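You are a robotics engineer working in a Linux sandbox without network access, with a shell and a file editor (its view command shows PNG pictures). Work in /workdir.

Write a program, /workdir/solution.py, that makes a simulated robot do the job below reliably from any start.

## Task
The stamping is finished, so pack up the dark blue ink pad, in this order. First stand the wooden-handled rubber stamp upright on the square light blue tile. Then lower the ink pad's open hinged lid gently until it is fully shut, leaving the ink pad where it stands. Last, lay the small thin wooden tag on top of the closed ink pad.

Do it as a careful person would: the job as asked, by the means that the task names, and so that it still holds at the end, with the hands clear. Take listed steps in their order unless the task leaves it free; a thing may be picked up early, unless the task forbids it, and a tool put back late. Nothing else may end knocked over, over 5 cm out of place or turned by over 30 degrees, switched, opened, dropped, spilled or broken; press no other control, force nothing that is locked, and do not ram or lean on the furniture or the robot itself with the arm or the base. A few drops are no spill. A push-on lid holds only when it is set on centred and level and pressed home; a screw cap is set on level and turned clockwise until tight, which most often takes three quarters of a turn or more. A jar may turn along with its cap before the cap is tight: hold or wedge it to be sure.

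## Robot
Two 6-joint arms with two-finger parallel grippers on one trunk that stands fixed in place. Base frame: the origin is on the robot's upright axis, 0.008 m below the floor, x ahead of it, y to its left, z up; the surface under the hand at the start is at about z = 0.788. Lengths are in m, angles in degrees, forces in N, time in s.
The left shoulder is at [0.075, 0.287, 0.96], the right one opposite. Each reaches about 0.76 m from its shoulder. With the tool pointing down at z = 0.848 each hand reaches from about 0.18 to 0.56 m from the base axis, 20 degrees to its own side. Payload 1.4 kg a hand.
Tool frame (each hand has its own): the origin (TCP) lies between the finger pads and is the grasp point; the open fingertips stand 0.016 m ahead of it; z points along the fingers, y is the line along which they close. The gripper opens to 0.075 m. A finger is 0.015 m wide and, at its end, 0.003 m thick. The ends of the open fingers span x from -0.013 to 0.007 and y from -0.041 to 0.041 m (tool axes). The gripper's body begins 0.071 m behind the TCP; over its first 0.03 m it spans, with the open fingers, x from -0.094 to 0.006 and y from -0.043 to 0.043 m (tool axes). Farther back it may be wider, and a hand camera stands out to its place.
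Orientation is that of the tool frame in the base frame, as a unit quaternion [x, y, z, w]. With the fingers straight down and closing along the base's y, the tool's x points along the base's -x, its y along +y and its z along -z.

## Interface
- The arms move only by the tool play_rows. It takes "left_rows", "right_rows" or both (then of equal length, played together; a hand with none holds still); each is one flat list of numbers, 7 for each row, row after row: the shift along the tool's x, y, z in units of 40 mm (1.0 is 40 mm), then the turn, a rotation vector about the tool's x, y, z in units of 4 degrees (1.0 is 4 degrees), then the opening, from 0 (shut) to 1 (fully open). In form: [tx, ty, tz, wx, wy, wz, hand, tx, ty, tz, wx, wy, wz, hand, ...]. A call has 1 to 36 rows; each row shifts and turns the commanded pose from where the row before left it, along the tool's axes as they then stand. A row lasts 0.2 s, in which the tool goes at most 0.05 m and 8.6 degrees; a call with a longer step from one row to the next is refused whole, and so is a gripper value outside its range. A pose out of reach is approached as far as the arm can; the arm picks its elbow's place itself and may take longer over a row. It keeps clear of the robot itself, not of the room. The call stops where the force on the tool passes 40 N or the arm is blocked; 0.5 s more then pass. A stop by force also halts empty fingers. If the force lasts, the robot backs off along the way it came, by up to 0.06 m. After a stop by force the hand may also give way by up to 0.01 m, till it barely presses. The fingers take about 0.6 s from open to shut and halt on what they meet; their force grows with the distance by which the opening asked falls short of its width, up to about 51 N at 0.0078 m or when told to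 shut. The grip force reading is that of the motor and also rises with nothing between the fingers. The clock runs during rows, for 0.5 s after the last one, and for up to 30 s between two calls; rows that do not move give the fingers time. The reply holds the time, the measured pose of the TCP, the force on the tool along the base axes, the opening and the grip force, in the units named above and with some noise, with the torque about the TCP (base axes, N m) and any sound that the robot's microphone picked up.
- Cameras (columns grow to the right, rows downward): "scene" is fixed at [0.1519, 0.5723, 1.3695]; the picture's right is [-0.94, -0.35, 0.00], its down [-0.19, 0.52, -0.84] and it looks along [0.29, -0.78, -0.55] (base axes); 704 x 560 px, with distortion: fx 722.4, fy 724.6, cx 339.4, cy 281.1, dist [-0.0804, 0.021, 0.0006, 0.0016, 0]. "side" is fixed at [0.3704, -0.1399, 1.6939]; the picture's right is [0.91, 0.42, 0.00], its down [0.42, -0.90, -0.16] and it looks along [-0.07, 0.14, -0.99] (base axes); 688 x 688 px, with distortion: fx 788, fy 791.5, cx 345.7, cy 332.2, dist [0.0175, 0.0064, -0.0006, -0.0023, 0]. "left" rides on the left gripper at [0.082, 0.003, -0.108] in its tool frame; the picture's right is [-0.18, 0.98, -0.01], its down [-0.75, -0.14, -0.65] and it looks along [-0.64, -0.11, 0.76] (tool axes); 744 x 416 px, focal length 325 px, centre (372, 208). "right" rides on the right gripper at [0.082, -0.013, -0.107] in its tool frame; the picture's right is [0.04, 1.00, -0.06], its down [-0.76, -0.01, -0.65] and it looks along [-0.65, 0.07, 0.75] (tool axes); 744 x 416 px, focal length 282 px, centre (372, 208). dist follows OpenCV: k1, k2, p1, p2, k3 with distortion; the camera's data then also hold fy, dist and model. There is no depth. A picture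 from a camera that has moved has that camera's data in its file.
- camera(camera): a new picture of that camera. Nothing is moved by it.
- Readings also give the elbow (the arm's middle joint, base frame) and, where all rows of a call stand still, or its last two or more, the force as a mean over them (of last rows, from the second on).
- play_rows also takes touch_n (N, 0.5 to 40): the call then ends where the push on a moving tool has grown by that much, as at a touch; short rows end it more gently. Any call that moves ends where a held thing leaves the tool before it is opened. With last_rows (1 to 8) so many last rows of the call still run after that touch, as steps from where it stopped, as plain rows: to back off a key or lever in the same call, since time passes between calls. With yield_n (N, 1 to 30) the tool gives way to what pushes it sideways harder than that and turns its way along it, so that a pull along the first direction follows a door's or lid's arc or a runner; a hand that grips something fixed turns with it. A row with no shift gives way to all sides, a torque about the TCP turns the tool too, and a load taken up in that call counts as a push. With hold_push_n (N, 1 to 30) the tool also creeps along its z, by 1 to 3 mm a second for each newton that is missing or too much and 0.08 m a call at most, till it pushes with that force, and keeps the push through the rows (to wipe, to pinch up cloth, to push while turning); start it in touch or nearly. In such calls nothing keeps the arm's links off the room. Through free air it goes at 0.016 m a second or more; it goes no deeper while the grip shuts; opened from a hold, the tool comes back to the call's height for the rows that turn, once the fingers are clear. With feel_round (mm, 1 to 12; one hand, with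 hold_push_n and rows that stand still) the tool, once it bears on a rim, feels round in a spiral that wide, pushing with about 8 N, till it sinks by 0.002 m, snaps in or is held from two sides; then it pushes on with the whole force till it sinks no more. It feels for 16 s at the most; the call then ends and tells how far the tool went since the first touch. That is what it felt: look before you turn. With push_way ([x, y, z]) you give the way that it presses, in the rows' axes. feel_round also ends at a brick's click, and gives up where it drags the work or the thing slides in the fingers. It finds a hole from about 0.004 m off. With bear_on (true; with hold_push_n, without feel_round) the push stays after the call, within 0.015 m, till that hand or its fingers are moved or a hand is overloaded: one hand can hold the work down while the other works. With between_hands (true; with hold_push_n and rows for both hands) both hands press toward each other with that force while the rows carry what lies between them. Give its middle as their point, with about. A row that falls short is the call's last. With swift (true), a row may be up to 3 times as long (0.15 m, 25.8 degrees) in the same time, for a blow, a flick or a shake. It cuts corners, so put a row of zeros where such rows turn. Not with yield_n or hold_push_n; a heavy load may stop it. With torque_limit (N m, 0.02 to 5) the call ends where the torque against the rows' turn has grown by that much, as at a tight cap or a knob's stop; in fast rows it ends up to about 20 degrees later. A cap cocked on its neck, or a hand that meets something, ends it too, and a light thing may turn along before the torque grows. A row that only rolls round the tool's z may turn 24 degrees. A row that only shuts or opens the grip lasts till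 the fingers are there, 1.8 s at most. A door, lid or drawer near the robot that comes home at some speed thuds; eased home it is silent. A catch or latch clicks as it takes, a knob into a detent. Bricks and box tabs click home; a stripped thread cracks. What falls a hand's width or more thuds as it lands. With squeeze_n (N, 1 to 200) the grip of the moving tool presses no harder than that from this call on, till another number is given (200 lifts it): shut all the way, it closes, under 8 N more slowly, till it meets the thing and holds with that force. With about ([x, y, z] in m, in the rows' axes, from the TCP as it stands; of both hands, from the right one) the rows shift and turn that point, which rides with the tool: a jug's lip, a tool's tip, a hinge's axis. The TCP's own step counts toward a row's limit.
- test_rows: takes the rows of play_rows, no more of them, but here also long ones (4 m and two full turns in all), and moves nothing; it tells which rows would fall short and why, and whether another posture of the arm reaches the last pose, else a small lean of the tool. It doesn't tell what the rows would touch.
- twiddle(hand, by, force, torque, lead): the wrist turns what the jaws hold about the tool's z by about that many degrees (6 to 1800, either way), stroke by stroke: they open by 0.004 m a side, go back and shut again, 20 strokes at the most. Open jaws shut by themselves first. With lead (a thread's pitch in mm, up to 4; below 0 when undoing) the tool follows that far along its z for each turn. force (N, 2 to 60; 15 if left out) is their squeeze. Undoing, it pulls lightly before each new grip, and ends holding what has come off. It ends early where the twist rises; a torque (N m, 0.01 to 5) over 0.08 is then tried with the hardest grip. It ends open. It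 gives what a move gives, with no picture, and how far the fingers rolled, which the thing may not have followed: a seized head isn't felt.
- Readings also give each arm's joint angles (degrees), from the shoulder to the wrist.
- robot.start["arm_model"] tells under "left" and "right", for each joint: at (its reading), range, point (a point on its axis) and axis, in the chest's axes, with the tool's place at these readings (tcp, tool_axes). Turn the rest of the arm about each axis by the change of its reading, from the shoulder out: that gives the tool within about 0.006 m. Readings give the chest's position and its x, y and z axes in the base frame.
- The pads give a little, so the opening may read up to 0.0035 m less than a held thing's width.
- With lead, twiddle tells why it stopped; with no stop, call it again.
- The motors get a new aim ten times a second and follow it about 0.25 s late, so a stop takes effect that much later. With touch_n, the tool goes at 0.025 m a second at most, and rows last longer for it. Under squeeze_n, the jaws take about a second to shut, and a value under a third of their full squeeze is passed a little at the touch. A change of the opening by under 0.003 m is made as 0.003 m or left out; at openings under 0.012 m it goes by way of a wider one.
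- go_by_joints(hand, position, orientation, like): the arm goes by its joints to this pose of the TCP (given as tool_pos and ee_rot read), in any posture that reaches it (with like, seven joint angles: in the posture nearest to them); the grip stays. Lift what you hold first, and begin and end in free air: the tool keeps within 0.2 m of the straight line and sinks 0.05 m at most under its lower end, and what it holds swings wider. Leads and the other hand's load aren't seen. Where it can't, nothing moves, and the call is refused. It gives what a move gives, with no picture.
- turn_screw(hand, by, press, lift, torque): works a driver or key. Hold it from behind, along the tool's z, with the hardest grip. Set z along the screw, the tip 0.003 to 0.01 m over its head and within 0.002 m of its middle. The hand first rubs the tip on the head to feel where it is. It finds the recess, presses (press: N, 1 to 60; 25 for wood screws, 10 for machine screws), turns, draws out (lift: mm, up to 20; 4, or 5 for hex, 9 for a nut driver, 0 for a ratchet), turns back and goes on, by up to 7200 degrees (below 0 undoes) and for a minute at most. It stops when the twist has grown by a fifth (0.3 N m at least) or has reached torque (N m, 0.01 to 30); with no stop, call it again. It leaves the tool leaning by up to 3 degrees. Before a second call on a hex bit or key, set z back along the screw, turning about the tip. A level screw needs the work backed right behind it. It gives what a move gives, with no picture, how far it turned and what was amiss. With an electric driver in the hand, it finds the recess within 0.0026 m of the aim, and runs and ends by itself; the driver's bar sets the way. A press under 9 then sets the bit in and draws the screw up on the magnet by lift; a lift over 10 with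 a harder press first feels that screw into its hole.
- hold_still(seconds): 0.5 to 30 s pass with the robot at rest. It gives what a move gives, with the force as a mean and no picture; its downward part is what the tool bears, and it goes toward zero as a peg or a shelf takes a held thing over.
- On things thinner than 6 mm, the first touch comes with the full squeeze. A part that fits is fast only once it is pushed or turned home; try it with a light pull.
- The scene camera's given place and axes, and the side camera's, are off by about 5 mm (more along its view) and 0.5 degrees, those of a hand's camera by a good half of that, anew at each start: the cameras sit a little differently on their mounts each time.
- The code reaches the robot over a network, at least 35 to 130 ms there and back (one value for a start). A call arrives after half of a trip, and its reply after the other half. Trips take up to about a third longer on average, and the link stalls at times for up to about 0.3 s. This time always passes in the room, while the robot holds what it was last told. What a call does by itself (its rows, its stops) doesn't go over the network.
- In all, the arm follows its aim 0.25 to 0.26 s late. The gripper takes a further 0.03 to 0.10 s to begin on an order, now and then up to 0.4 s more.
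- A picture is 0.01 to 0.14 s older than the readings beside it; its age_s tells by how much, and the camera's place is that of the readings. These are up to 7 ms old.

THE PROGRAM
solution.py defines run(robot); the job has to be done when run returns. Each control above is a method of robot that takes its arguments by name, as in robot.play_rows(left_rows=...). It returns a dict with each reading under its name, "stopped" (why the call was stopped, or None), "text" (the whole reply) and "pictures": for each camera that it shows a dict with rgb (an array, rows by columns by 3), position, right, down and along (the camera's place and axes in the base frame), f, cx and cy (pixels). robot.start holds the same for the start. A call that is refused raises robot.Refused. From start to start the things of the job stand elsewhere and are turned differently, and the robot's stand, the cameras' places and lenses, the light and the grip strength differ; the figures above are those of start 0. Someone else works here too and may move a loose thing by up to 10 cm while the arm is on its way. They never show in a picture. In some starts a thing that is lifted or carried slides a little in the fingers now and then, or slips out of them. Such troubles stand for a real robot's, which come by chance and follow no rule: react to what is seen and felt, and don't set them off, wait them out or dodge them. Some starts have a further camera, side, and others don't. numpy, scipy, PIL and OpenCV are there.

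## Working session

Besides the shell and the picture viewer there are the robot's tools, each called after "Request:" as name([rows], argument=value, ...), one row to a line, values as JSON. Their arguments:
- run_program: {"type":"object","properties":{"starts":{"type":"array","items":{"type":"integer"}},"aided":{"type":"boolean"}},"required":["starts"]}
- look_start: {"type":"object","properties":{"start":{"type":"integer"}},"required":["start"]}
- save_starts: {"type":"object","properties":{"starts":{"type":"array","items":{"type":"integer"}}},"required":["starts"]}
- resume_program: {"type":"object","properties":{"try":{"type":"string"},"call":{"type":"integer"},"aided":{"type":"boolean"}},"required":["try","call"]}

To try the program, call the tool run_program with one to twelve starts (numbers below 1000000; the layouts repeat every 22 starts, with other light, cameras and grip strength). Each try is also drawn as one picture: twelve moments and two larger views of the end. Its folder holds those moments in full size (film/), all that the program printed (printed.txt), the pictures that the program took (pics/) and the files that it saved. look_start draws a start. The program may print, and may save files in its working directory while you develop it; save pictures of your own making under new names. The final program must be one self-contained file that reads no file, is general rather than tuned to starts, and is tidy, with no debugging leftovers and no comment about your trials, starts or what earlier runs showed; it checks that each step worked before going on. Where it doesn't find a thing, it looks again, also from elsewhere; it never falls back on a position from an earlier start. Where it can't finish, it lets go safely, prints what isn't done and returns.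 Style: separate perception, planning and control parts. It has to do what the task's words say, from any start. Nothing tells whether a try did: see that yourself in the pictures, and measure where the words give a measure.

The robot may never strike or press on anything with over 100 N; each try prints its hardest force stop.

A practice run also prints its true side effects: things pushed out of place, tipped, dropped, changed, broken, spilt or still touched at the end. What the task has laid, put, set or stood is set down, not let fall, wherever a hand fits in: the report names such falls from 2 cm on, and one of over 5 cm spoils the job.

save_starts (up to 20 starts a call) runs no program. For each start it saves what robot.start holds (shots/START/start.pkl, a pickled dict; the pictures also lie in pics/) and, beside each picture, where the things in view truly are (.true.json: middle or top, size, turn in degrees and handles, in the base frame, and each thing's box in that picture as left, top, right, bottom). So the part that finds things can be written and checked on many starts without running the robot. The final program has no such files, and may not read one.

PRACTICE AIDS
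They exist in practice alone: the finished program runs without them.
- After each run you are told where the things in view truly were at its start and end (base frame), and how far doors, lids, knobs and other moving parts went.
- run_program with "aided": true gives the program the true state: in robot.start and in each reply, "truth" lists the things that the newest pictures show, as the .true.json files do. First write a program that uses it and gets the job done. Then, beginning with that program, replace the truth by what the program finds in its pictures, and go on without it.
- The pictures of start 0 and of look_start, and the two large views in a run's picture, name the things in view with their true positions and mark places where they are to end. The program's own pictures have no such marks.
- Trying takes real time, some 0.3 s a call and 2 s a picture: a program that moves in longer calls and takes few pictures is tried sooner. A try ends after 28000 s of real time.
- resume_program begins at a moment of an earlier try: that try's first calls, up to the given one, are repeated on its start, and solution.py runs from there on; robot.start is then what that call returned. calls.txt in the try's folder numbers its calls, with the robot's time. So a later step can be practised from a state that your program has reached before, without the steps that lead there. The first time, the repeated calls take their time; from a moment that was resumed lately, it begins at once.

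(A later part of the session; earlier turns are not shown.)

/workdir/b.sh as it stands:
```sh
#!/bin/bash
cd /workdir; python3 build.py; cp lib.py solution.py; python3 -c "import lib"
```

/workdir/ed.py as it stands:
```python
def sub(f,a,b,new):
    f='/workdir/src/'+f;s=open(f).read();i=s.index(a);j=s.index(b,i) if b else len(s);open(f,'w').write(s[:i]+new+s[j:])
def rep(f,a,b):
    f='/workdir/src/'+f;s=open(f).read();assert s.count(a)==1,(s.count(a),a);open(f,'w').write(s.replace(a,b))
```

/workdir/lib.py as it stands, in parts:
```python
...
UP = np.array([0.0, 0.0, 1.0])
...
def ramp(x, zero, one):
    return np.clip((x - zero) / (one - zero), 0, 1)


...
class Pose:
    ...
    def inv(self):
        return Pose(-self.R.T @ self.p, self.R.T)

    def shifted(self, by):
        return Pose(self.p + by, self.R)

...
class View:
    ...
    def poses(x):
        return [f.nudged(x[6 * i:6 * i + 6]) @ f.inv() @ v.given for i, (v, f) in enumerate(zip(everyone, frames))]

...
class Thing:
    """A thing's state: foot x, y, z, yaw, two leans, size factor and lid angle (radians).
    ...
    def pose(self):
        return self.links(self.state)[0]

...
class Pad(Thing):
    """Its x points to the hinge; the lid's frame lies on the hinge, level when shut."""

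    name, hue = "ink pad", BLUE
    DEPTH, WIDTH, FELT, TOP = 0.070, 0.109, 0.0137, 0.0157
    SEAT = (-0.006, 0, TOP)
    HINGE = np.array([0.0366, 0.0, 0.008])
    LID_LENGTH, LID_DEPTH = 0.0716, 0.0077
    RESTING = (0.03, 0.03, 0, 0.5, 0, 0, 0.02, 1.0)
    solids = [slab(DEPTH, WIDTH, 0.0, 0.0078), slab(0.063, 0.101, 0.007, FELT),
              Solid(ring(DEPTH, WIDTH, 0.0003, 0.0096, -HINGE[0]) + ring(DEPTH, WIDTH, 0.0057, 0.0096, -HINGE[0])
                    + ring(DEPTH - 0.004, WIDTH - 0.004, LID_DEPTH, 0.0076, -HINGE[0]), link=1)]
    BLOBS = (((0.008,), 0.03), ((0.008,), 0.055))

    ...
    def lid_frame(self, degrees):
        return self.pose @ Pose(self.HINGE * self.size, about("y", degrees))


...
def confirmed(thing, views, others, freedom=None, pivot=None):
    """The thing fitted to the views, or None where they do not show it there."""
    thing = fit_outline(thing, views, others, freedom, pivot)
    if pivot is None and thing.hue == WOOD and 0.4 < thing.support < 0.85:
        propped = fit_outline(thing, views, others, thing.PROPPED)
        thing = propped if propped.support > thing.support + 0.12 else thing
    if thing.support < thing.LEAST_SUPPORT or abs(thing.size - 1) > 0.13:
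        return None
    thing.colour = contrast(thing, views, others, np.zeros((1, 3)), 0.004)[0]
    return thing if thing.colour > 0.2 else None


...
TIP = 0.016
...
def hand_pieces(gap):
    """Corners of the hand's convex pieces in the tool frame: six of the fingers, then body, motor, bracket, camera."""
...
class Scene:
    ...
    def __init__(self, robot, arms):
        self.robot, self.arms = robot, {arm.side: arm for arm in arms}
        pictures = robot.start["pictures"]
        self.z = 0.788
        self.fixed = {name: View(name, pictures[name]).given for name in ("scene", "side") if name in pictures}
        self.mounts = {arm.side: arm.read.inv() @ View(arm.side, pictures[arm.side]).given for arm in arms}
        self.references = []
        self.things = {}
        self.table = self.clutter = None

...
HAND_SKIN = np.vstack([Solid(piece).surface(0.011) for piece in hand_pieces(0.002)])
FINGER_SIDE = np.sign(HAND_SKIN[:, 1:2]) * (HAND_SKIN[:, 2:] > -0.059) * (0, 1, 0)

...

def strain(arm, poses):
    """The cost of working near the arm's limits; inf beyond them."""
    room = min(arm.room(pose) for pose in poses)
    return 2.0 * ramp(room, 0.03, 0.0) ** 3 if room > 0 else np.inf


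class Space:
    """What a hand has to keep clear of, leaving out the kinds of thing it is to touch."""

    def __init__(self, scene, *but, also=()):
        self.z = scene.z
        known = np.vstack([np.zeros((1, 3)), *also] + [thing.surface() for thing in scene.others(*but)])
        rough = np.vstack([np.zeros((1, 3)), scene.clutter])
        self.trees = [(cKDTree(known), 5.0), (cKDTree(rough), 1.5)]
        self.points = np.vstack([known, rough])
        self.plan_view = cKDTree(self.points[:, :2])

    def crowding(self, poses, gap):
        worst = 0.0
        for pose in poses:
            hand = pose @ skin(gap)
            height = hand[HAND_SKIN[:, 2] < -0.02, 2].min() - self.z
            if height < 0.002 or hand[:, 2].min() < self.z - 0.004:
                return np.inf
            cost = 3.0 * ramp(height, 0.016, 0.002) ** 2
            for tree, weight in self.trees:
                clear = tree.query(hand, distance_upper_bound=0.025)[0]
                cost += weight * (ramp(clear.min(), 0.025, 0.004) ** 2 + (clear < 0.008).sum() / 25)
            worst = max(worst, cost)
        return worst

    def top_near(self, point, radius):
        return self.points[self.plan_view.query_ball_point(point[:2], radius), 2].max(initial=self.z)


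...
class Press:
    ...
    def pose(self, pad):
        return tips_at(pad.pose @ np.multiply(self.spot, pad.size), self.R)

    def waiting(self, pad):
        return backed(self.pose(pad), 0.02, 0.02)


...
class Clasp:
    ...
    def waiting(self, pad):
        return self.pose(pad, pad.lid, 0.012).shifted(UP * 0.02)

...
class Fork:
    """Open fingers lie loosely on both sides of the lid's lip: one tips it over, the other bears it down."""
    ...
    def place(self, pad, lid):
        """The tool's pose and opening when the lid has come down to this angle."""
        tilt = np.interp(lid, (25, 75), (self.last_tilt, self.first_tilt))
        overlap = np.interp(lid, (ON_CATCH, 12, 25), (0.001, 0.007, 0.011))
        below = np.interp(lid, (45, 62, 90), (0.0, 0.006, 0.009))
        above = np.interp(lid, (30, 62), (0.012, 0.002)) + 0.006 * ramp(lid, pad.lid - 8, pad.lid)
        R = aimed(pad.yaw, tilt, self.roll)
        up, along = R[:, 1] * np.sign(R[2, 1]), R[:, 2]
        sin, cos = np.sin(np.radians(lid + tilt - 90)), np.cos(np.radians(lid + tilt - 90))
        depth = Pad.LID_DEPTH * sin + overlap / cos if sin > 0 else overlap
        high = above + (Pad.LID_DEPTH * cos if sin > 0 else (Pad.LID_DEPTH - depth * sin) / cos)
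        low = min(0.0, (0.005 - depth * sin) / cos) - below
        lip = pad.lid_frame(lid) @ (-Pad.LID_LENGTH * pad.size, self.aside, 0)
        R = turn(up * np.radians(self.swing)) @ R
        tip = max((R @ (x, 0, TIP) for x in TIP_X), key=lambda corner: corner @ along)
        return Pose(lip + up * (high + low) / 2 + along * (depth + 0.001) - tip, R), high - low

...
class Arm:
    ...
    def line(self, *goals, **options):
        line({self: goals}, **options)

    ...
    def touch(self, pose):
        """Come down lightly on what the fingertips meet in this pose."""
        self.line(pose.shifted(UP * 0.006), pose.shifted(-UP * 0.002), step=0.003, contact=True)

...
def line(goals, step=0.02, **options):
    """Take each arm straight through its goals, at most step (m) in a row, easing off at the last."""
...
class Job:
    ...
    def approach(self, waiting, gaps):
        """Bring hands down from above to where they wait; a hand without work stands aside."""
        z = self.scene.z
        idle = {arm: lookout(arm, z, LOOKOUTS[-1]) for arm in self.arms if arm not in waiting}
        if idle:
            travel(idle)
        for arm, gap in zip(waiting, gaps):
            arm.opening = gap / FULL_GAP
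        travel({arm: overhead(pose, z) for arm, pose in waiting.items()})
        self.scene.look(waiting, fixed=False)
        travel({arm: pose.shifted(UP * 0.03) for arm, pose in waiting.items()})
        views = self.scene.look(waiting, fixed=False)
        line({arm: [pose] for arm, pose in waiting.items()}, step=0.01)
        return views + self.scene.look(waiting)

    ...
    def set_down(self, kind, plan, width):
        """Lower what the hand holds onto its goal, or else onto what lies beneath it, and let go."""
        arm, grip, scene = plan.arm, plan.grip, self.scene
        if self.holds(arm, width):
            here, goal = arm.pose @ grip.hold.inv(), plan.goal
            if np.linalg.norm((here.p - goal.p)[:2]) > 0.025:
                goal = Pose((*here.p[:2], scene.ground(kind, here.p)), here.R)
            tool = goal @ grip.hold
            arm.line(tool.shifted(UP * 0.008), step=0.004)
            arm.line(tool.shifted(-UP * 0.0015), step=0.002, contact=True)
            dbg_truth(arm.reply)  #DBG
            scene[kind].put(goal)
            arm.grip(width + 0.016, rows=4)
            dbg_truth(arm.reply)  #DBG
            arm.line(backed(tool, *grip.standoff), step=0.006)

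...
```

```bash
cd /workdir && cat > /tmp/e.py <<'EOF'
import sys; sys.path.insert(0,'/workdir')
from ed import *
rep('p2_shapes.py','SEAT = (-0.006, 0, TOP)','SEAT = (-0.008, 0, TOP)')
rep('p2b_find.py','abs(thing.size - 1) > 0.13:','abs(thing.size - 1) > 0.13 or not -0.08 < thing.state[Thing.LID] < 3.3:')
sub('p5_plan.py','def strain','class Space','''def strain(arm, poses):
    """The cost of working near the arm's limits or near the beam that bears the arms; inf beyond them."""
    room = min(min(arm.room(pose), (pose @ HAND_BODY - BEAM_EDGE)[:, ::2].max(1).min()) for pose in poses)
    return 2.0 * ramp(room, 0.03, 0.0) ** 3 if room > 0 else np.inf


''')
rep('p5_plan.py','FINGER_SIDE = ','HAND_BODY = np.vstack(hand_pieces(0.0)[6:])\nBEAM_EDGE = np.array([0.148, 0.0, 0.91])\nFINGER_SIDE = ')
rep('p5_plan.py','''    """What a hand has to keep clear of, leaving out the kinds of thing it is to touch."""''','''    """What a hand has to keep clear of, leaving out the kinds of thing it is to touch.

    Ways of holding the hand that have been tried count against it too, so that a step is not repeated as it failed.
    """''')
rep('p5_plan.py','        self.z = scene.z\n','        self.z, self.tried = scene.z, scene.tried\n')
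rep('p5_plan.py','''        return worst
''','''        return worst + 0.6 * sum(np.linalg.norm(pose.p - poses[0].p) < 0.07 and np.abs(pose.R - poses[0].R).max() < 0.05 for pose in self.tried)
''')
rep('p4_scene.py','        self.references = []\n','        self.references, self.tried = [], []\n')
rep('p8_job.py','''        z = self.scene.z
        idle''','''        z = self.scene.z
        self.scene.tried += waiting.values()
        idle''')
rep('p6_lid.py','''        depth = Pad.LID_DEPTH * sin + overlap / cos if sin > 0 else overlap
''','''        off_hinge = (0.05 - below * sin) * cos + 0.005 * sin
        depth = min(Pad.LID_DEPTH * sin + overlap / cos, off_hinge) if sin > 0 else overlap
''')
rep('p8_job.py','arm.line(tool.shifted(-UP * 0.0015), step','arm.line(tool.shifted(UP * (0.001 if kind is Tag else -0.0015)), step')
EOF
python3 /tmp/e.py && ./b.sh; grep -h '^fork' runs/0{15,30}*/dbg.txt; python3 - <<'EOF'
import sys; sys.path.insert(0,'/workdir')
from lib import *
pad=Pad((0,0,0),0,1,92)
for ft in (20,36,44,52,60,68):
    f=Fork(None,ft,62,90,0,0);o=[]
    for lid in (92,88,84,78,70,58):
        p,g=f.place(pad,lid);L=pad.lid_frame(lid).inv()
        a=(L@(p@[(0,s*g/2,TIP) for s in(-1,1)]))[:,::2]*1e3
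        o.append('%d g%.0f %s'%(lid,g*1e3,a.ravel().round().astype(int)))
    print(ft,*o)
EOF
```

```text
fork 3.66 ('left', 44, 62, 90, 0, -0.028)
fork 1.91 ('right', 52, 62, -90, 30, -0.028)
fork 2.40 ('left', 20, 62, 90, -20, 0.028)
fork 2.78 ('left', 28, 62, 90, -30, 0.028)
fork 1.56 ('left', 36, 62, 90, -10, -0.028)
fork 2.56 ('left', 20, 62, 90, -30, 0.028)
fork 1.18 ('right', 20, 62, -90, 30, -0.028)
fork 1.26 ('left', 36, 62, 90, -20, 0.028)
fork 1.04 ('right', 52, 62, -90, 10, 0)
fork 1.81 ('left', 60, 62, 90, -10, 0.028)
fork 1.67 ('left', 60, 62, 90, -10, 0.028)
20 92 g25 [-53  -3 -63  20] 88 g21 [-55  -4 -61  16] 84 g18 [-56  -5 -60  13] 78 g17 [-57  -6 -60  11] 70 g17 [-59  -6 -60  11] 58 g16 [-59  -4 -60  11]
36 92 g31 [-45  -1 -65  23] 88 g26 [-48  -2 -63  20] 84 g21 [-50  -2 -61  16] 78 g18 [-53  -2 -60  15] 70 g16 [-55  -2 -60  14] 58 g15 [-57  -1 -60  14]
44 92 g37 [-39  -1 -66  25] 88 g31 [-43  -1 -63  22] 84 g25 [-46  -1 -61  18] 78 g21 [-50  -1 -61  17] 70 g18 [-53  -1 -61  15] 58 g15 [-56   0 -61  15]
52 92 g47 [-28   1 -66  28] 88 g38 [-34   0 -64  25] 84 g31 [-39   0 -61  21] 78 g25 [-45   0 -61  19] 70 g21 [-50   0 -61  17] 58 g16 [-55   1 -61  16]
60 92 g55 [-21   2 -70  28] 88 g51 [-21   1 -65  28] 84 g41 [-29   1 -62  25] 78 g32 [-38   1 -61  22] 70 g25 [-45   0 -61  19] 58 g18 [-53   1 -61  17]
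68 92 g57 [-21   3 -75  22] 88 g53 [-21   2 -70  24] 84 g49 [-21   2 -65  25] 78 g44 [-25   2 -62  26] 70 g31 [-39   1 -61  22] 58 g20 [-50   2 -62  18]
```

Request:
run_program(starts=[33,34,36,37,38,39,18,20,30,25], aided=true)

```text
start 33: the program ran to its end; ended at 314 s after 205 calls; force stops 1, the hardest at 40 N; side effects: none; picture: runs/032_start33/film.png
truly, at the start (base frame, m): rubber stamp middle [0.433, -0.085, 0.833], turned -90.0 degrees; drip tile middle [0.295, -0.012, 0.787], turned 87.0 degrees; ink pad lid middle [0.48, -0.085, 0.787], turned to 180.0 degrees (shut 0.0, open 180.0); wooden tag middle [0.457, 0.123, 0.786], turned 173.0 degrees; ink pad middle [0.407, -0.086, 0.791], turned -90.0 degrees; button middle [0.41, -0.309, 0.786], turned -46.0 degrees; button middle [0.474, -0.295, 0.786], turned -114.0 degrees; button middle [0.521, -0.305, 0.786], turned 53.0 degrees; button middle [0.414, -0.403, 0.786], turned 130.0 degrees; short jute-wrapped can middle [0.594, -0.054, 0.819], turned -114.0 degrees; tall jute-wrapped can middle [0.578, 0.023, 0.839], turned -118.0 degrees; wide blue brush middle [0.406, 0.384, 0.79], turned -94.0 degrees; button middle [0.544, -0.356, 0.786], turned -28.0 degrees; crayon middle [0.489, -0.446, 0.788], turned -81.0 degrees; thin red brush middle [0.509, 0.351, 0.788], turned -91.0 degrees; red paint pot middle [0.577, 0.312, 0.807], turned -72.0 degrees
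truly, at the end (base frame, m): rubber stamp middle [0.295, -0.011, 0.825], turned -108.0 degrees; drip tile middle [0.295, -0.012, 0.787], turned 87.0 degrees; ink pad lid middle [0.41, -0.085, 0.798], turned to -0.0 degrees (shut 0.0, open 180.0); wooden tag middle [0.422, -0.085, 0.802], turned 92.0 degrees; ink pad middle [0.41, -0.085, 0.791], turned -88.0 degrees; button middle [0.41, -0.309, 0.786], turned -46.0 degrees; button middle [0.474, -0.295, 0.786], turned -114.0 degrees; tall jute-wrapped can middle [0.578, 0.023, 0.839], turned -118.0 degrees; wide blue brush middle [0.406, 0.384, 0.79], turned -94.0 degrees; short jute-wrapped can middle [0.594, -0.054, 0.819], turned -114.0 degrees; button middle [0.521, -0.305, 0.786], turned 53.0 degrees; button middle [0.414, -0.403, 0.786], turned 130.0 degrees; thin red brush middle [0.509, 0.351, 0.788], turned -91.0 degrees; red paint pot middle [0.577, 0.312, 0.807], turned -72.0 degrees
truly, parts that move: ink pad lid turns from 0 (shut) to 180 (open) degrees: 180 at the start, -0 to 180 on the way, -0 at the end; glue gun trigger turns from 0 (shut) to 24 (open) degrees: -0 at the start, -0 to -0 on the way, -0 at the end; loaded hot glue stick slides from 0 (shut) to 46 (open) mm: 0 at the start, 0 to 0 on the way, 0 at the end
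Setback: a move was cut short: stopped in row 4 (right hand): the force on the tool passed its limit at 40 N (the readings are from after the stop); the commanded pose is now the measured one
The stamp stands on the tile, the ink pad is shut and the tag lies on it.

start 34: the program ran to its end; ended at 545 s after 299 calls; force stops 0; side effects: drip tile was pushed out of place; picture: runs/032_start34/film.png
truly, at the start (base frame, m): 
truly, at the end (base frame, m): 
truly, parts that move: ink pad lid turns from 0 (shut) to 180 (open) degrees: 90.7 at the start, 90.7 to 92 on the way, 92 at the end; glue gun trigger turns from 0 (shut) to 24 (open) degrees: -0 at the start, -0 to -0 on the way, -0 at the end; loaded hot glue stick slides from 0 (shut) to 46 (open) mm: 0 at the start, 0 to 0 on the way, 0 at the end
Setback: the tile is no longer to be seen
Setback: the stamp is not to be seen
Setback: the tile is not to be seen
Setback: the tile is not to be seen
Setback: the tile is not to be seen
Setback: the tile is not to be seen
Setback: the tile is not to be seen
Setback: the tile is not to be seen
Setback: the tile is not to be seen
Setback: the tile is not to be seen
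Setback: the tile is not to be seen
Setback: the tile is not to be seen
Setback: the tile is not to be seen
Setback: the tile is not to be seen
Setback: the tile is not to be seen
Setback: the tile is not to be seen
Not done: stand the stamp on the tile.
Not done: shut the ink pad.
Not done: lay the tag on the ink pad.

start 36: the program ran to its end; ended at 280 s after 176 calls; force stops 0; side effects: none; picture: runs/032_start36/film.png
truly, at the start (base frame, m): rubber stamp middle [0.511, -0.037, 0.821], turned -83.0 degrees; drip tile middle [0.342, -0.066, 0.775], turned 72.0 degrees; ink pad lid middle [0.557, -0.031, 0.775], turned to 180.0 degrees (shut 0.0, open 180.0); wooden tag middle [0.392, 0.224, 0.774], turned 33.0 degrees; ink pad middle [0.485, -0.04, 0.779], turned -83.0 degrees; tall jute-wrapped can middle [0.612, 0.17, 0.827], turned -44.0 degrees; wide blue brush middle [0.444, 0.444, 0.779], turned -73.0 degrees; button middle [0.56, -0.218, 0.774], turned 15.0 degrees; thin red brush middle [0.528, 0.405, 0.776], turned -80.0 degrees; red paint pot middle [0.638, 0.285, 0.795], turned -64.0 degrees; button middle [0.561, -0.303, 0.774], turned 108.0 degrees; red paint cap middle [0.59, 0.387, 0.778], turned -104.0 degrees; button middle [0.584, -0.297, 0.774], turned -13.0 degrees
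truly, at the end (base frame, m): rubber stamp middle [0.34, -0.066, 0.813], turned -79.0 degrees; drip tile middle [0.342, -0.067, 0.775], turned 72.0 degrees; ink pad lid middle [0.483, -0.044, 0.786], turned to -0.0 degrees (shut 0.0, open 180.0); wooden tag middle [0.499, -0.042, 0.79], turned -86.0 degrees; ink pad middle [0.483, -0.044, 0.779], turned -86.0 degrees; button middle [0.56, -0.218, 0.774], turned 15.0 degrees; tall jute-wrapped can middle [0.612, 0.17, 0.827], turned -44.0 degrees; button middle [0.561, -0.303, 0.774], turned 108.0 degrees; button middle [0.584, -0.297, 0.774], turned -13.0 degrees; button middle [0.636, -0.199, 0.774], turned -52.0 degrees; wide blue brush middle [0.444, 0.444, 0.779], turned -73.0 degrees; red paint pot middle [0.638, 0.285, 0.795], turned -64.0 degrees; thin red brush middle [0.528, 0.405, 0.776], turned -80.0 degrees; button middle [0.63, -0.297, 0.774], turned 85.0 degrees; red paint cap middle [0.59, 0.387, 0.778], turned -104.0 degrees; short jute-wrapped can middle [0.695, 0.039, 0.807], turned -136.0 degrees
truly, parts that move: ink pad lid turns from 0 (shut) to 180 (open) degrees: 180 at the start, -0 to 180 on the way, -0 at the end; loaded hot glue stick slides from 0 (shut) to 46 (open) mm: 0 at the start, 0 to 0 on the way, 0 at the end
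The stamp stands on the tile, the ink pad is shut and the tag lies on it.

start 37: the program ran to its end; ended at 262 s after 162 calls; force stops 0; side effects: none; picture: runs/032_start37/film.png
truly, at the start (base frame, m): rubber stamp middle [0.552, -0.086, 0.826], turned -86.0 degrees; drip tile middle [0.395, -0.274, 0.781], turned -135.0 degrees; ink pad lid middle [0.568, -0.085, 0.822], turned to 90.7 degrees (shut 0.0, open 180.0); wooden tag middle [0.332, 0.068, 0.779], turned 79.0 degrees; ink pad middle [0.526, -0.088, 0.785], turned -86.0 degrees; button middle [0.55, -0.376, 0.78], turned 57.0 degrees; button middle [0.581, -0.321, 0.78], turned -81.0 degrees; button middle [0.598, -0.281, 0.78], turned -121.0 degrees; button middle [0.607, -0.306, 0.78], turned 48.0 degrees; button middle [0.662, -0.314, 0.78], turned 0.0 degrees; short jute-wrapped can middle [0.642, 0.015, 0.81], turned -99.0 degrees; wide blue brush middle [0.555, 0.325, 0.784], turned -83.0 degrees
truly, at the end (base frame, m): rubber stamp middle [0.399, -0.274, 0.818], turned -63.0 degrees; drip tile middle [0.395, -0.274, 0.781], turned -136.0 degrees; ink pad lid middle [0.527, -0.088, 0.791], turned to -0.0 degrees (shut 0.0, open 180.0); wooden tag middle [0.539, -0.085, 0.795], turned 94.0 degrees; ink pad middle [0.527, -0.088, 0.785], turned -86.0 degrees; wide blue brush middle [0.555, 0.325, 0.784], turned -83.0 degrees; short jute-wrapped can middle [0.642, 0.015, 0.81], turned -99.0 degrees
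truly, parts that move: ink pad lid turns from 0 (shut) to 180 (open) degrees: 90.7 at the start, -0 to 90.7 on the way, -0 at the end; glue gun trigger turns from 0 (shut) to 24 (open) degrees: -0 at the start, -0 to -0 on the way, -0 at the end; loaded hot glue stick slides from 0 (shut) to 46 (open) mm: 0 at the start, 0 to 0 on the way, 0 at the end
Setback: a move was cut short: out of reach
Setback: a move was cut short: stopped in row 7 (right hand): the held thing left the tool; the commanded pose is now the measured one
The stamp stands on the tile, the ink pad is shut and the tag lies on it.

start 38: the program ran to its end; ended at 284 s after 195 calls; force stops 0; side effects: none; picture: runs/032_start38/film.png
truly, at the start (base frame, m): rubber stamp middle [0.481, -0.063, 0.823], turned -91.0 degrees; drip tile middle [0.391, -0.174, 0.778], turned -150.0 degrees; ink pad lid middle [0.497, -0.063, 0.819], turned to 90.7 degrees (shut 0.0, open 180.0); wooden tag middle [0.373, 0.043, 0.776], turned 136.0 degrees; ink pad middle [0.455, -0.062, 0.781], turned -91.0 degrees; button middle [0.489, -0.207, 0.776], turned -37.0 degrees; button middle [0.493, -0.251, 0.776], turned 12.0 degrees; button middle [0.487, -0.286, 0.776], turned -16.0 degrees; button middle [0.504, -0.303, 0.776], turned 141.0 degrees; tall jute-wrapped can middle [0.584, 0.093, 0.829], turned -94.0 degrees; button middle [0.55, -0.332, 0.776], turned -2.0 degrees; crayon middle [0.485, -0.423, 0.779], turned -110.0 degrees; short jute-wrapped can middle [0.641, 0.016, 0.807], turned -95.0 degrees; loaded hot glue stick middle [0.592, -0.448, 0.878], slid to 0.0 (shut 0.0, open 0.046); wide blue brush middle [0.506, 0.355, 0.781], turned -78.0 degrees
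truly, at the end (base frame, m): rubber stamp middle [0.388, -0.176, 0.815], turned -93.0 degrees; drip tile middle [0.391, -0.174, 0.778], turned -150.0 degrees; ink pad lid middle [0.455, -0.062, 0.788], turned to 0.0 degrees (shut 0.0, open 180.0); wooden tag middle [0.462, -0.061, 0.792], turned 89.0 degrees; ink pad middle [0.455, -0.062, 0.781], turned -91.0 degrees; button middle [0.489, -0.207, 0.776], turned -37.0 degrees; button middle [0.493, -0.251, 0.776], turned 12.0 degrees; tall jute-wrapped can middle [0.584, 0.093, 0.829], turned -94.0 degrees; button middle [0.487, -0.286, 0.776], turned -16.0 degrees; button middle [0.504, -0.303, 0.776], turned 141.0 degrees; wide blue brush middle [0.506, 0.355, 0.781], turned -78.0 degrees; button middle [0.55, -0.332, 0.776], turned -2.0 degrees; short jute-wrapped can middle [0.641, 0.016, 0.807], turned -95.0 degrees
truly, parts that move: ink pad lid turns from 0 (shut) to 180 (open) degrees: 90.7 at the start, -0 to 90.7 on the way, 0 at the end; loaded hot glue stick slides from 0 (shut) to 46 (open) mm: 0 at the start, 0 to 0 on the way, 0 at the end; glue gun trigger turns from 0 (shut) to 24 (open) degrees: -0 at the start, -0 to -0 on the way, -0 at the end
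Setback: a move was cut short: out of reach
Setback: a move was cut short: out of reach
Setback: a move was cut short: out of reach
Setback: a move was cut short: out of reach
Setback: a move was cut short: out of reach
Setback: a move was cut short: out of reach
Setback: a move was cut short: out of reach
Setback: a move was cut short: out of reach
Setback: a move was cut short: out of reach
Setback: a move was cut short: out of reach
Setback: a move was cut short: out of reach
Setback: a move was cut short: out of reach
Setback: a move was cut short: out of reach
Setback: a move was cut short: out of reach
Setback: the ink pad is no longer where it was
The stamp stands on the tile, the ink pad is shut and the tag lies on it.

start 39: the program ran to its end; ended at 263 s after 174 calls; force stops 0; side effects: none; picture: runs/032_start39/film.png
truly, at the start (base frame, m): rubber stamp middle [0.683, -0.051, 0.831], turned -91.0 degrees; drip tile middle [0.561, -0.164, 0.786], turned -111.0 degrees; ink pad lid middle [0.729, -0.052, 0.786], turned to 180.0 degrees (shut 0.0, open 180.0); wooden tag middle [0.489, 0.053, 0.785], turned -112.0 degrees; ink pad middle [0.656, -0.051, 0.79], turned -91.0 degrees
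truly, at the end (base frame, m): rubber stamp middle [0.562, -0.166, 0.823], turned -96.0 degrees; drip tile middle [0.561, -0.164, 0.786], turned -111.0 degrees; ink pad lid middle [0.655, -0.049, 0.797], turned to -0.0 degrees (shut 0.0, open 180.0); wooden tag middle [0.649, -0.05, 0.8], turned -150.0 degrees; ink pad middle [0.655, -0.049, 0.79], turned -90.0 degrees
truly, parts that move: ink pad lid turns from 0 (shut) to 180 (open) degrees: 180 at the start, -0 to 180 on the way, -0 at the end; glue gun trigger turns from 0 (shut) to 24 (open) degrees: -0 at the start, -0 to -0 on the way, -0 at the end; loaded hot glue stick slides from 0 (shut) to 46 (open) mm: 0 at the start, 0 to 0 on the way, 0 at the end
The stamp stands on the tile, the ink pad is shut and the tag lies on it.

start 18: the program ran to its end; ended at 270 s after 176 calls; force stops 0; side effects: none; picture: runs/032_start18/film.png
truly, at the start (base frame, m): rubber stamp middle [0.57, -0.002, 0.836], turned -87.0 degrees; drip tile middle [0.437, -0.093, 0.791], turned 178.0 degrees; ink pad lid middle [0.615, 0.0, 0.791], turned to 180.0 degrees (shut 0.0, open 180.0); wooden tag middle [0.539, 0.199, 0.79], turned -42.0 degrees; ink pad middle [0.543, -0.004, 0.795], turned -87.0 degrees; button middle [0.605, -0.148, 0.79], turned -59.0 degrees; button middle [0.596, -0.188, 0.79], turned 9.0 degrees; button middle [0.576, -0.272, 0.79], turned 69.0 degrees
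truly, at the end (base frame, m): rubber stamp middle [0.435, -0.093, 0.828], turned -93.0 degrees; drip tile middle [0.437, -0.093, 0.791], turned 178.0 degrees; ink pad lid middle [0.536, -0.001, 0.801], turned to 0.0 degrees (shut 0.0, open 180.0); wooden tag middle [0.548, 0.001, 0.805], turned -73.0 degrees; ink pad middle [0.536, -0.001, 0.795], turned -85.0 degrees; button middle [0.596, -0.188, 0.79], turned 9.0 degrees; button middle [0.605, -0.148, 0.79], turned -59.0 degrees; button middle [0.576, -0.272, 0.79], turned 69.0 degrees
truly, parts that move: ink pad lid turns from 0 (shut) to 180 (open) degrees: 180 at the start, -0 to 180 on the way, 0 at the end; glue gun trigger turns from 0 (shut) to 24 (open) degrees: -0 at the start, -0 to -0 on the way, -0 at the end; loaded hot glue stick slides from 0 (shut) to 46 (open) mm: 0 at the start, 0 to 0 on the way, 0 at the end
The stamp stands on the tile, the ink pad is shut and the tag lies on it.

start 20: the program ran to its end; ended at 245 s after 160 calls; force stops 0; side effects: none; picture: runs/032_start20/film.png
truly, at the start (base frame, m): rubber stamp middle [0.559, 0.001, 0.825], turned -84.0 degrees; drip tile middle [0.417, -0.12, 0.78], turned 173.0 degrees; ink pad lid middle [0.575, 0.002, 0.821], turned to 90.7 degrees (shut 0.0, open 180.0); wooden tag middle [0.373, 0.054, 0.778], turned 111.0 degrees; ink pad middle [0.533, -0.002, 0.784], turned -84.0 degrees; button middle [0.605, -0.175, 0.778], turned 19.0 degrees; button middle [0.579, -0.274, 0.778], turned 15.0 degrees; short jute-wrapped can middle [0.646, 0.103, 0.81], turned -75.0 degrees
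truly, at the end (base frame, m): rubber stamp middle [0.414, -0.119, 0.817], turned -83.0 degrees; drip tile middle [0.417, -0.12, 0.78], turned 173.0 degrees; ink pad lid middle [0.534, -0.002, 0.79], turned to 0.0 degrees (shut 0.0, open 180.0); wooden tag middle [0.545, -0.001, 0.794], turned 96.0 degrees; ink pad middle [0.534, -0.002, 0.784], turned -84.0 degrees; button middle [0.605, -0.175, 0.778], turned 19.0 degrees; button middle [0.579, -0.274, 0.778], turned 15.0 degrees; short jute-wrapped can middle [0.646, 0.103, 0.81], turned -75.0 degrees; button middle [0.641, -0.111, 0.778], turned -48.0 degrees
truly, parts that move: ink pad lid turns from 0 (shut) to 180 (open) degrees: 90.7 at the start, -0 to 93.2 on the way, 0 at the end; glue gun trigger turns from 0 (shut) to 24 (open) degrees: -0 at the start, -0 to -0 on the way, -0 at the end; loaded hot glue stick slides from 0 (shut) to 46 (open) mm: 0 at the start, 0 to 0 on the way, 0 at the end
Setback: a move was cut short: stopped in row 10 (left hand): the held thing left the tool; the commanded pose is now the measured one
The stamp stands on the tile, the ink pad is shut and the tag lies on it.

start 30: the program ran to its end; ended at 242 s after 159 calls; force stops 0; side effects: none; picture: runs/032_start30/film.png
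truly, at the start (base frame, m): rubber stamp middle [0.722, 0.09, 0.83], turned -83.0 degrees; drip tile middle [0.545, -0.032, 0.785], turned -170.0 degrees; ink pad lid middle [0.738, 0.092, 0.827], turned to 90.7 degrees (shut 0.0, open 180.0); wooden tag middle [0.527, 0.12, 0.784], turned 113.0 degrees; ink pad middle [0.696, 0.087, 0.789], turned -83.0 degrees
truly, at the end (base frame, m): rubber stamp middle [0.542, -0.034, 0.822], turned -80.0 degrees; drip tile middle [0.545, -0.032, 0.785], turned -170.0 degrees; ink pad lid middle [0.703, 0.089, 0.795], turned to 0.0 degrees (shut 0.0, open 180.0); wooden tag middle [0.709, 0.093, 0.799], turned 150.0 degrees; ink pad middle [0.703, 0.089, 0.789], turned -85.0 degrees
truly, parts that move: ink pad lid turns from 0 (shut) to 180 (open) degrees: 90.7 at the start, -0 to 92.5 on the way, 0 at the end; glue gun trigger turns from 0 (shut) to 24 (open) degrees: -0 at the start, -0 to -0 on the way, -0 at the end
Setback: a move was cut short: stopped in row 5 (left hand): the held thing left the tool; the commanded pose is now the measured one
Setback: a move was cut short: stopped in row 7 (left hand): the held thing left the tool; the commanded pose is now the measured one
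The stamp stands on the tile, the ink pad is shut and the tag lies on it.

start 25: the program ran to its end; ended at 219 s after 135 calls; force stops 0; side effects: none; picture: runs/032_start25/film.png
truly, at the start (base frame, m): rubber stamp middle [0.507, -0.034, 0.826], turned -84.0 degrees; drip tile middle [0.321, 0.043, 0.781], turned 146.0 degrees; ink pad lid middle [0.523, -0.032, 0.822], turned to 90.7 degrees (shut 0.0, open 180.0); wooden tag middle [0.524, 0.135, 0.779], turned -38.0 degrees; ink pad middle [0.481, -0.036, 0.784], turned -84.0 degrees; crayon middle [0.538, -0.369, 0.782], turned -139.0 degrees; wide blue brush middle [0.474, 0.355, 0.784], turned -80.0 degrees; button middle [0.521, -0.284, 0.779], turned -82.0 degrees; eraser middle [0.599, -0.517, 0.783], turned -84.0 degrees; button middle [0.556, -0.273, 0.779], turned -2.0 degrees; hot glue gun middle [0.648, -0.448, 0.83], turned 135.0 degrees; glue gun trigger middle [0.644, -0.444, 0.813], turned to -0.0 degrees (shut 0.0, open 24.0); loaded hot glue stick middle [0.681, -0.481, 0.881], slid to 0.0 (shut 0.0, open 0.046); button middle [0.609, -0.33, 0.779], turned 117.0 degrees
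truly, at the end (base frame, m): rubber stamp middle [0.319, 0.042, 0.818], turned -32.0 degrees; drip tile middle [0.321, 0.043, 0.781], turned 146.0 degrees; ink pad lid middle [0.482, -0.037, 0.791], turned to 0.0 degrees (shut 0.0, open 180.0); wooden tag middle [0.491, -0.035, 0.795], turned -84.0 degrees; ink pad middle [0.482, -0.037, 0.784], turned -84.0 degrees; button middle [0.521, -0.284, 0.779], turned -82.0 degrees; wide blue brush middle [0.474, 0.355, 0.784], turned -80.0 degrees; button middle [0.556, -0.273, 0.779], turned -2.0 degrees
truly, parts that move: ink pad lid turns from 0 (shut) to 180 (open) degrees: 90.7 at the start, -0 to 90.7 on the way, 0 at the end; glue gun trigger turns from 0 (shut) to 24 (open) degrees: -0 at the start, -0 to -0 on the way, -0 at the end; loaded hot glue stick slides from 0 (shut) to 46 (open) mm: 0 at the start, 0 to 0 on the way, 0 at the end
The stamp stands on the tile, the ink pad is shut and the tag lies on it.
```

View /workdir/runs/032_start34/film.png

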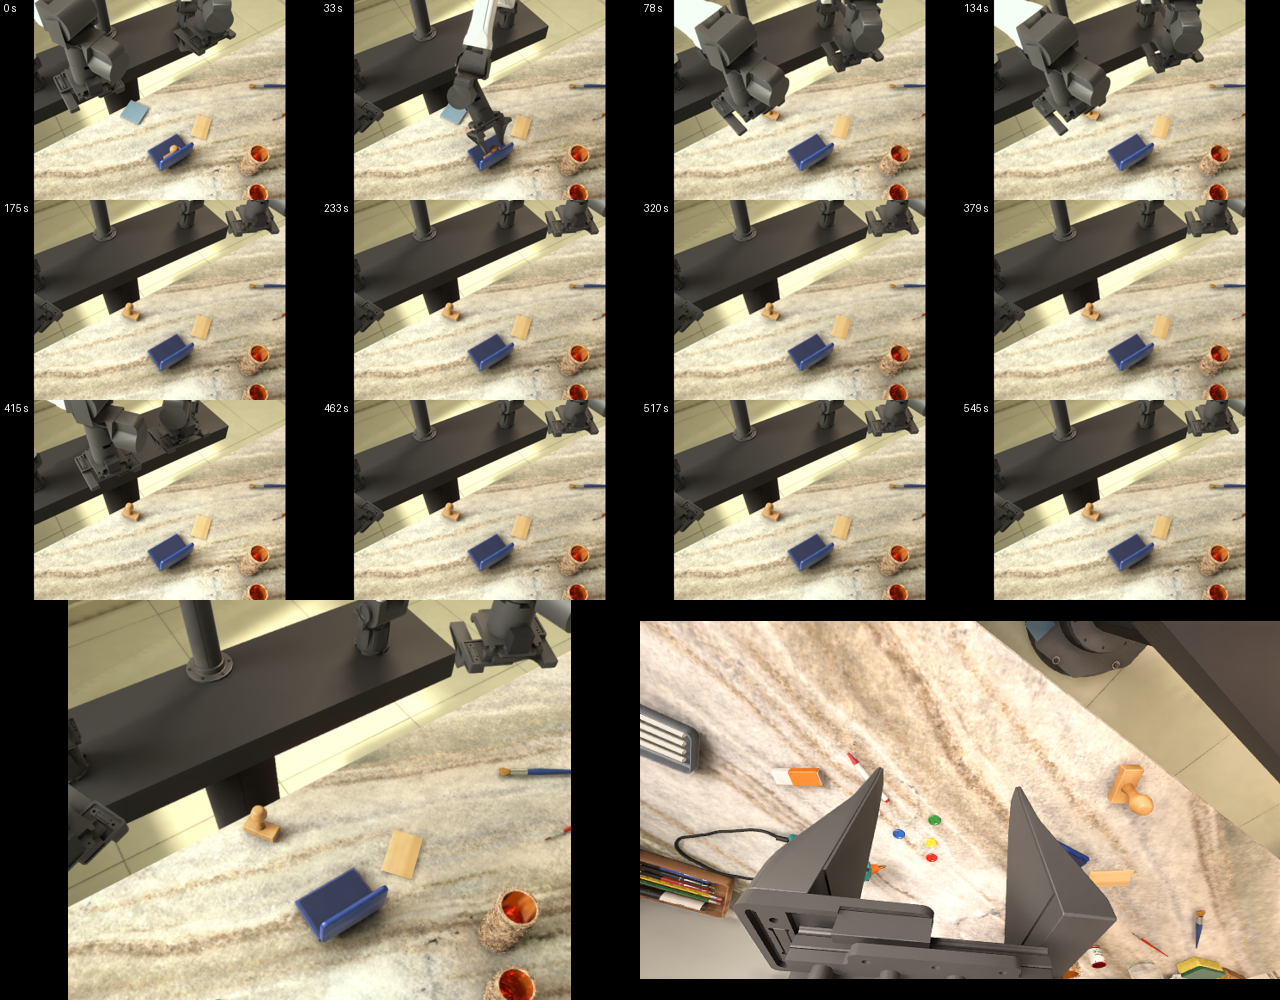

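```bash
cd /workdir && python3 s2.py 032_start34 1 | head -6 | cut -c1-1100
```

```text
032_start34 
==== survey {stamp [.485 -0.025 .826] (-89.0 0) tile [.279 -0.049 .781] (32.0 0) lid 90.7 tag [.44 .11 .78] (130.0 0) pad [.458 -0.026 .785] (-89.0 0)} calibrated 0.778449272123608 [side left right left right left right left right] search ink pad ([457.7 -23.7 778.4] [1.1 0.  0.  90.8] s0.82 c0.71 size 0.999) search tile ([277.7 -46.  778.4] [31.4 0.  0.  0. ] s0.86 c0.85 size 0.978) search stamp ([484.2 -23.6 792.1] [1.3 0.  0.  0. ] s0.90 c0.57 size 1.003) search tag ([440.1 111.3 778.4] [129.2 0.  0.  0. ] s0.92 c0.80 size 0.997) 
==== stand_stamp transfer stamp 0.13 (left [-3.  0.  55.7] tilt 54 hd 1->-74 [277.7 -46.  784.1] 0 room 77 53) look[-3.4 1.9 -2.1] refit stamp ([0.1 0.2 0.  0.  0.  -0.3] s0.86 c0.81 lid 0.0) refit stamp ([0.5 0.  0.  0.  0.  0.1] s0.78 c0.65 lid 0.0) <#33  25.3 heard: thud> refit stamp None refit tile None search tile None SETBACK the tile is no longer to be seen 
==== survey {stamp [.285 -0.065 .813] (-146.0 0) tile [.169 -0.122 .049] (-102.0 0) lid 92.0 pad [.458 -0.026 .785] (-88.0 0)} variants [92:0.84+0.62 None 92:0.83+0.62 None] refit ink pad ([-0.  0.1 0.  0.  0.  0. ] s0.84 c0.62 lid 91.9) refit tile None search tile None refit stamp None search stamp None refit tag ([0.  0.1 0.  0.  0.  -0.2] s0.97 c0.76 lid 0.0) variants [92:0.87+0.70 None 92:0.87+0.70 None] refit ink pad ([0.  -0.  0.  0.  0.  0.1] s0.87 c0.70 lid 92.0) refit tile None search tile None refit stamp None search stamp None refit tag ([0.1 -0.2 0.  0.  0.  0.1] s0.97 c0.80 lid 0.0) variants [92:0.91+0.74 None 92:0.91+0.74 None] refit ink pad ([-0. -0. 0. 0. 0. -0.] s0.91 c0.74 lid 92.1) refit tile None search tile None refit stamp None search stamp None refit tag ([-0.1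 0.1 0.  0.  0.  0.1] s0.98 c0.81 lid 0.0) variants [92:0.92+0.75 None 92:0.92+0.75 None] refit ink pad ([-0.1 -0.  0.  0.  0.  -0. ] s0.92 c0.75 lid 92.1) refit tile None search tile None refit stamp None search stamp None refit tag ([-0. 0. 0. 0. 0. 0.] s0.98 c0.83 lid 0.0) 
==== stand_stamp SETBACK the stamp is not to be seen 
==== survey variants [92:0.83+0.62 None 92:0.83+0.62 None] refit ink pad ([0.  0.1 0.  0.  0.  0. ] s0.83 c0.62 lid 91.9) refit tile None search tile None refit stamp ([6.6 -17.1 -4.9 -0.8 -0.7 17.4] s0.74 c0.70 lid 0.0) refit tag ([0.1 -0.  0.  0.  0.  -0.1] s0.95 c0.77 lid 0.0) variants [92:0.87+0.71 None 92:0.87+0.71 None] refit ink pad ([0. -0. 0. 0. 0. 0.] s0.87 c0.71 lid 92.0) refit tile None search tile None refit stamp ([0.  0.  0.  -0.  -0.  0.5] s0.77 c0.70 lid 0.0) refit tag ([0.  -0.1 0.  0.  0.  0.1] s0.96 c0.81 lid 0.0) variants [92:0.91+0.73 None 92:0.91+0.73 None] refit ink pad ([-0. -0. 0. 0. 0. -0.] s0.91 c0.73 lid 92.1) refit tile None search tile None refit stamp ([0.  0.  0.  0.  0.  0.1] s0.79 c0.70 lid 0.0) refit tag ([-0.1 0.1 0.  0.  0.  0. ] s0.95 c0.81 lid 0.0) variants [92:0.91+0.75 None 92:0.91+0.75 None] refit ink pad ([-0. -0. 0. 0. 0. -0.] s0.91 c0.75 lid 92.0) refit tile None search tile None refit stamp ([-0.  0.  0.  0.  -0.  0.1] s0.83 c0.73 lid 0.0) refit tag ([-0. 0. 0. 0. 0. 0.] s0.96 c0.83 lid 0.0) 
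```

```bash
cd /workdir && awk '/==== stand_stamp/{c++} c==1' runs/032_start34/dbg.txt | sed -n '18,48p' | cut -c1-260; ls runs/032_start34/pics | grep png | sed -n '20,34p' | tr '\n' ' '; ls runs/032_start34/film
```

```text
refit stamp (array([0.5, 0. , 0. , 0. , 0. , 0.1]), 's0.78 c0.65 lid 0.0')
 t 36.6 #28 l 9 [480.5 -21.9 846.6] lag [-0.  -0.  -0.1 -0.5 -0.2 -0.2] F [ 2.  -1.5 -1.1] gap 50.0 
   miss [-1.3  1.5 -1.3  0.4  0.3  0.2] [0.  0.  0.  0.5 0.2 0.1] [-1.  1. -1. -1. -1. -1.]
 t 38.0 #29 l 4 [481.7 -24.3 847.7] lag [-0.  -0.  -0.1  0.1  0.  -0.2] F [ 2.7 -3.7  0.1] gap 50.0 
   miss [-0.  -0.9 -0.1 -0.2 -0.1 -0. ] [ 0.   0.   0.  -0.2 -0.1  0.1] [-1. -1. -1. -1. -1. -1.]
  TRUE
 t 39.5 #30 l 3 [481.4 -24.3 847.4] lag [-0.  -0.  -0.1  0.   0.1 -0.2] F [-0.6  0.  -1.4] gap 31.0 
 t 40.9 #31 l 2 [481.4 -24.3 847.4] lag [-0.  -0.  -0.1  0.   0.1 -0.2] F [-0.7  1.4  0.1] gap 25.4 
  TRUE
 t 44.7 #32 l 16 [436.5 -25.5 857.2] lag [ 0.1 -0.2 -0.   0.   0.1 -0.1] F [-1.4  0.6  0.2] gap 25.4 
   miss [ 0.1 -0.2 -1.2 -0.   0.1 -0. ] [-0.   0.2 -0.  -0.1 -0.1  0. ] [ 1. -1.  1.  1.  1.  1.]
 t 48.4 #33 l 16 [278.1 -44.1 847.7] lag [ 0.1 -0.1  0.5 -0.6 -0.3  0.1] F [-1.   1.1 -0.6] gap 25.3  heard: thud
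   miss [ 2.1 -1.1  1.4  0.1 -0.2  0.1] [-0.   0.  -0.6  0.5  0.2 -0.2] [ 1. -1.  1.  1. -1. -1.]
  TRUE
look left (99, 86, 0.08) True [-0.6  1.9 -1.4  0.3  0.1  0.4]
look right (270, 260, 0.06) True [-0.2 -0.5  0.2 -0.  -0.  -0. ]
refit stamp None
refit tile None
search tile None
 t 52.5 #38 l 4 [275.8 -42.4 847.1] lag [ 0.   0.  -0.  -0.3 -0.2 -0.1] F [1.1 0.4 0.9] gap 25.3 
   miss [-0.2  0.6 -0.3  0.2  0.1  0.1] [ 0.  -0.1  0.   0.2  0.1  0. ] [-1. -1.  1. -1. -1. -1.]
 t 54.5 #39 l 7 [277.5 -48.4 843.4] lag [-0.2  1.   0.7  0.9 -0.4 -0.5] F [-0.1  0.3  5.2] gap 25.4 
   miss [ 1.5 -5.4  5.5 -1.4 -0.6 -0.1] [ 0.2 -0.1 -0.2 -1.4 -0.1  0.4] [-1.  1.  1. -1. -1. -1.]
  TRUE
 t 56.2 #40 l 5 [273.1 -42.6 833.8] lag [-0.1  0.3  0.1  0.3 -0.1 -0.3] F [-0.1  0.6  1.2] gap 42.8 
  TRUE
 t 59.4 #41 l 13 [264.4  -4.6 875.9] lag [-0.2  0.4 -0.2  0.1 -0.3 -0.2] F [-1.7  2.6  1.4] gap 42.8 
   miss [-0.5 -0.5  2.1 -0.3 -0.3  0.1] [ 0.2 -0.5  0.2 -0.2  0.2  0.1] [-1. -1.  1.  1. -1. -1.]
SETBACK the tile is no longer to be seen
==== withdraw
 t 61.0 #42 l 5 [257.9  14.7 916.5] lag [-0.1  0.3 -0.1 -0.1  0.  -0. ] F [-0.5  1.6  0.5] gap 42.8 
028_scene.png 029_side.png 030_left.png 039_scene.png 040_side.png 041_left.png 042_right.png 053_scene.png 054_side.png 055_left.png 056_right.png 059_left.png 060_right.png 063_left.png 064_right.png 00_0s.png
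01_33s.png
02_78s.png
03_134s.png
04_175s.png
05_233s.png
06_320s.png
07_379s.png
08_415s.png
09_462s.png
10_517s.png
11_545s.png
```

```bash
cd /workdir && python3 - <<'EOF'
from PIL import Image
d='/workdir/runs/032_start34/pics/'
a=Image.open(d+'041_left.png');b=Image.open(d+'039_scene.png').crop((180,180,420,400)).resize((454,416));c=Image.open(d+'042_right.png').crop((450,60,700,260)).resize((520,416));e=Image.open(d+'030_left.png')
o=Image.new('RGB',(1264,832));o.paste(e,(0,0));o.paste(a,(0,416));o.paste(b,(744,0));o.paste(c,(744,416));o.save('/workdir/v/a.png')
EOF
```

```text
(no output)
```

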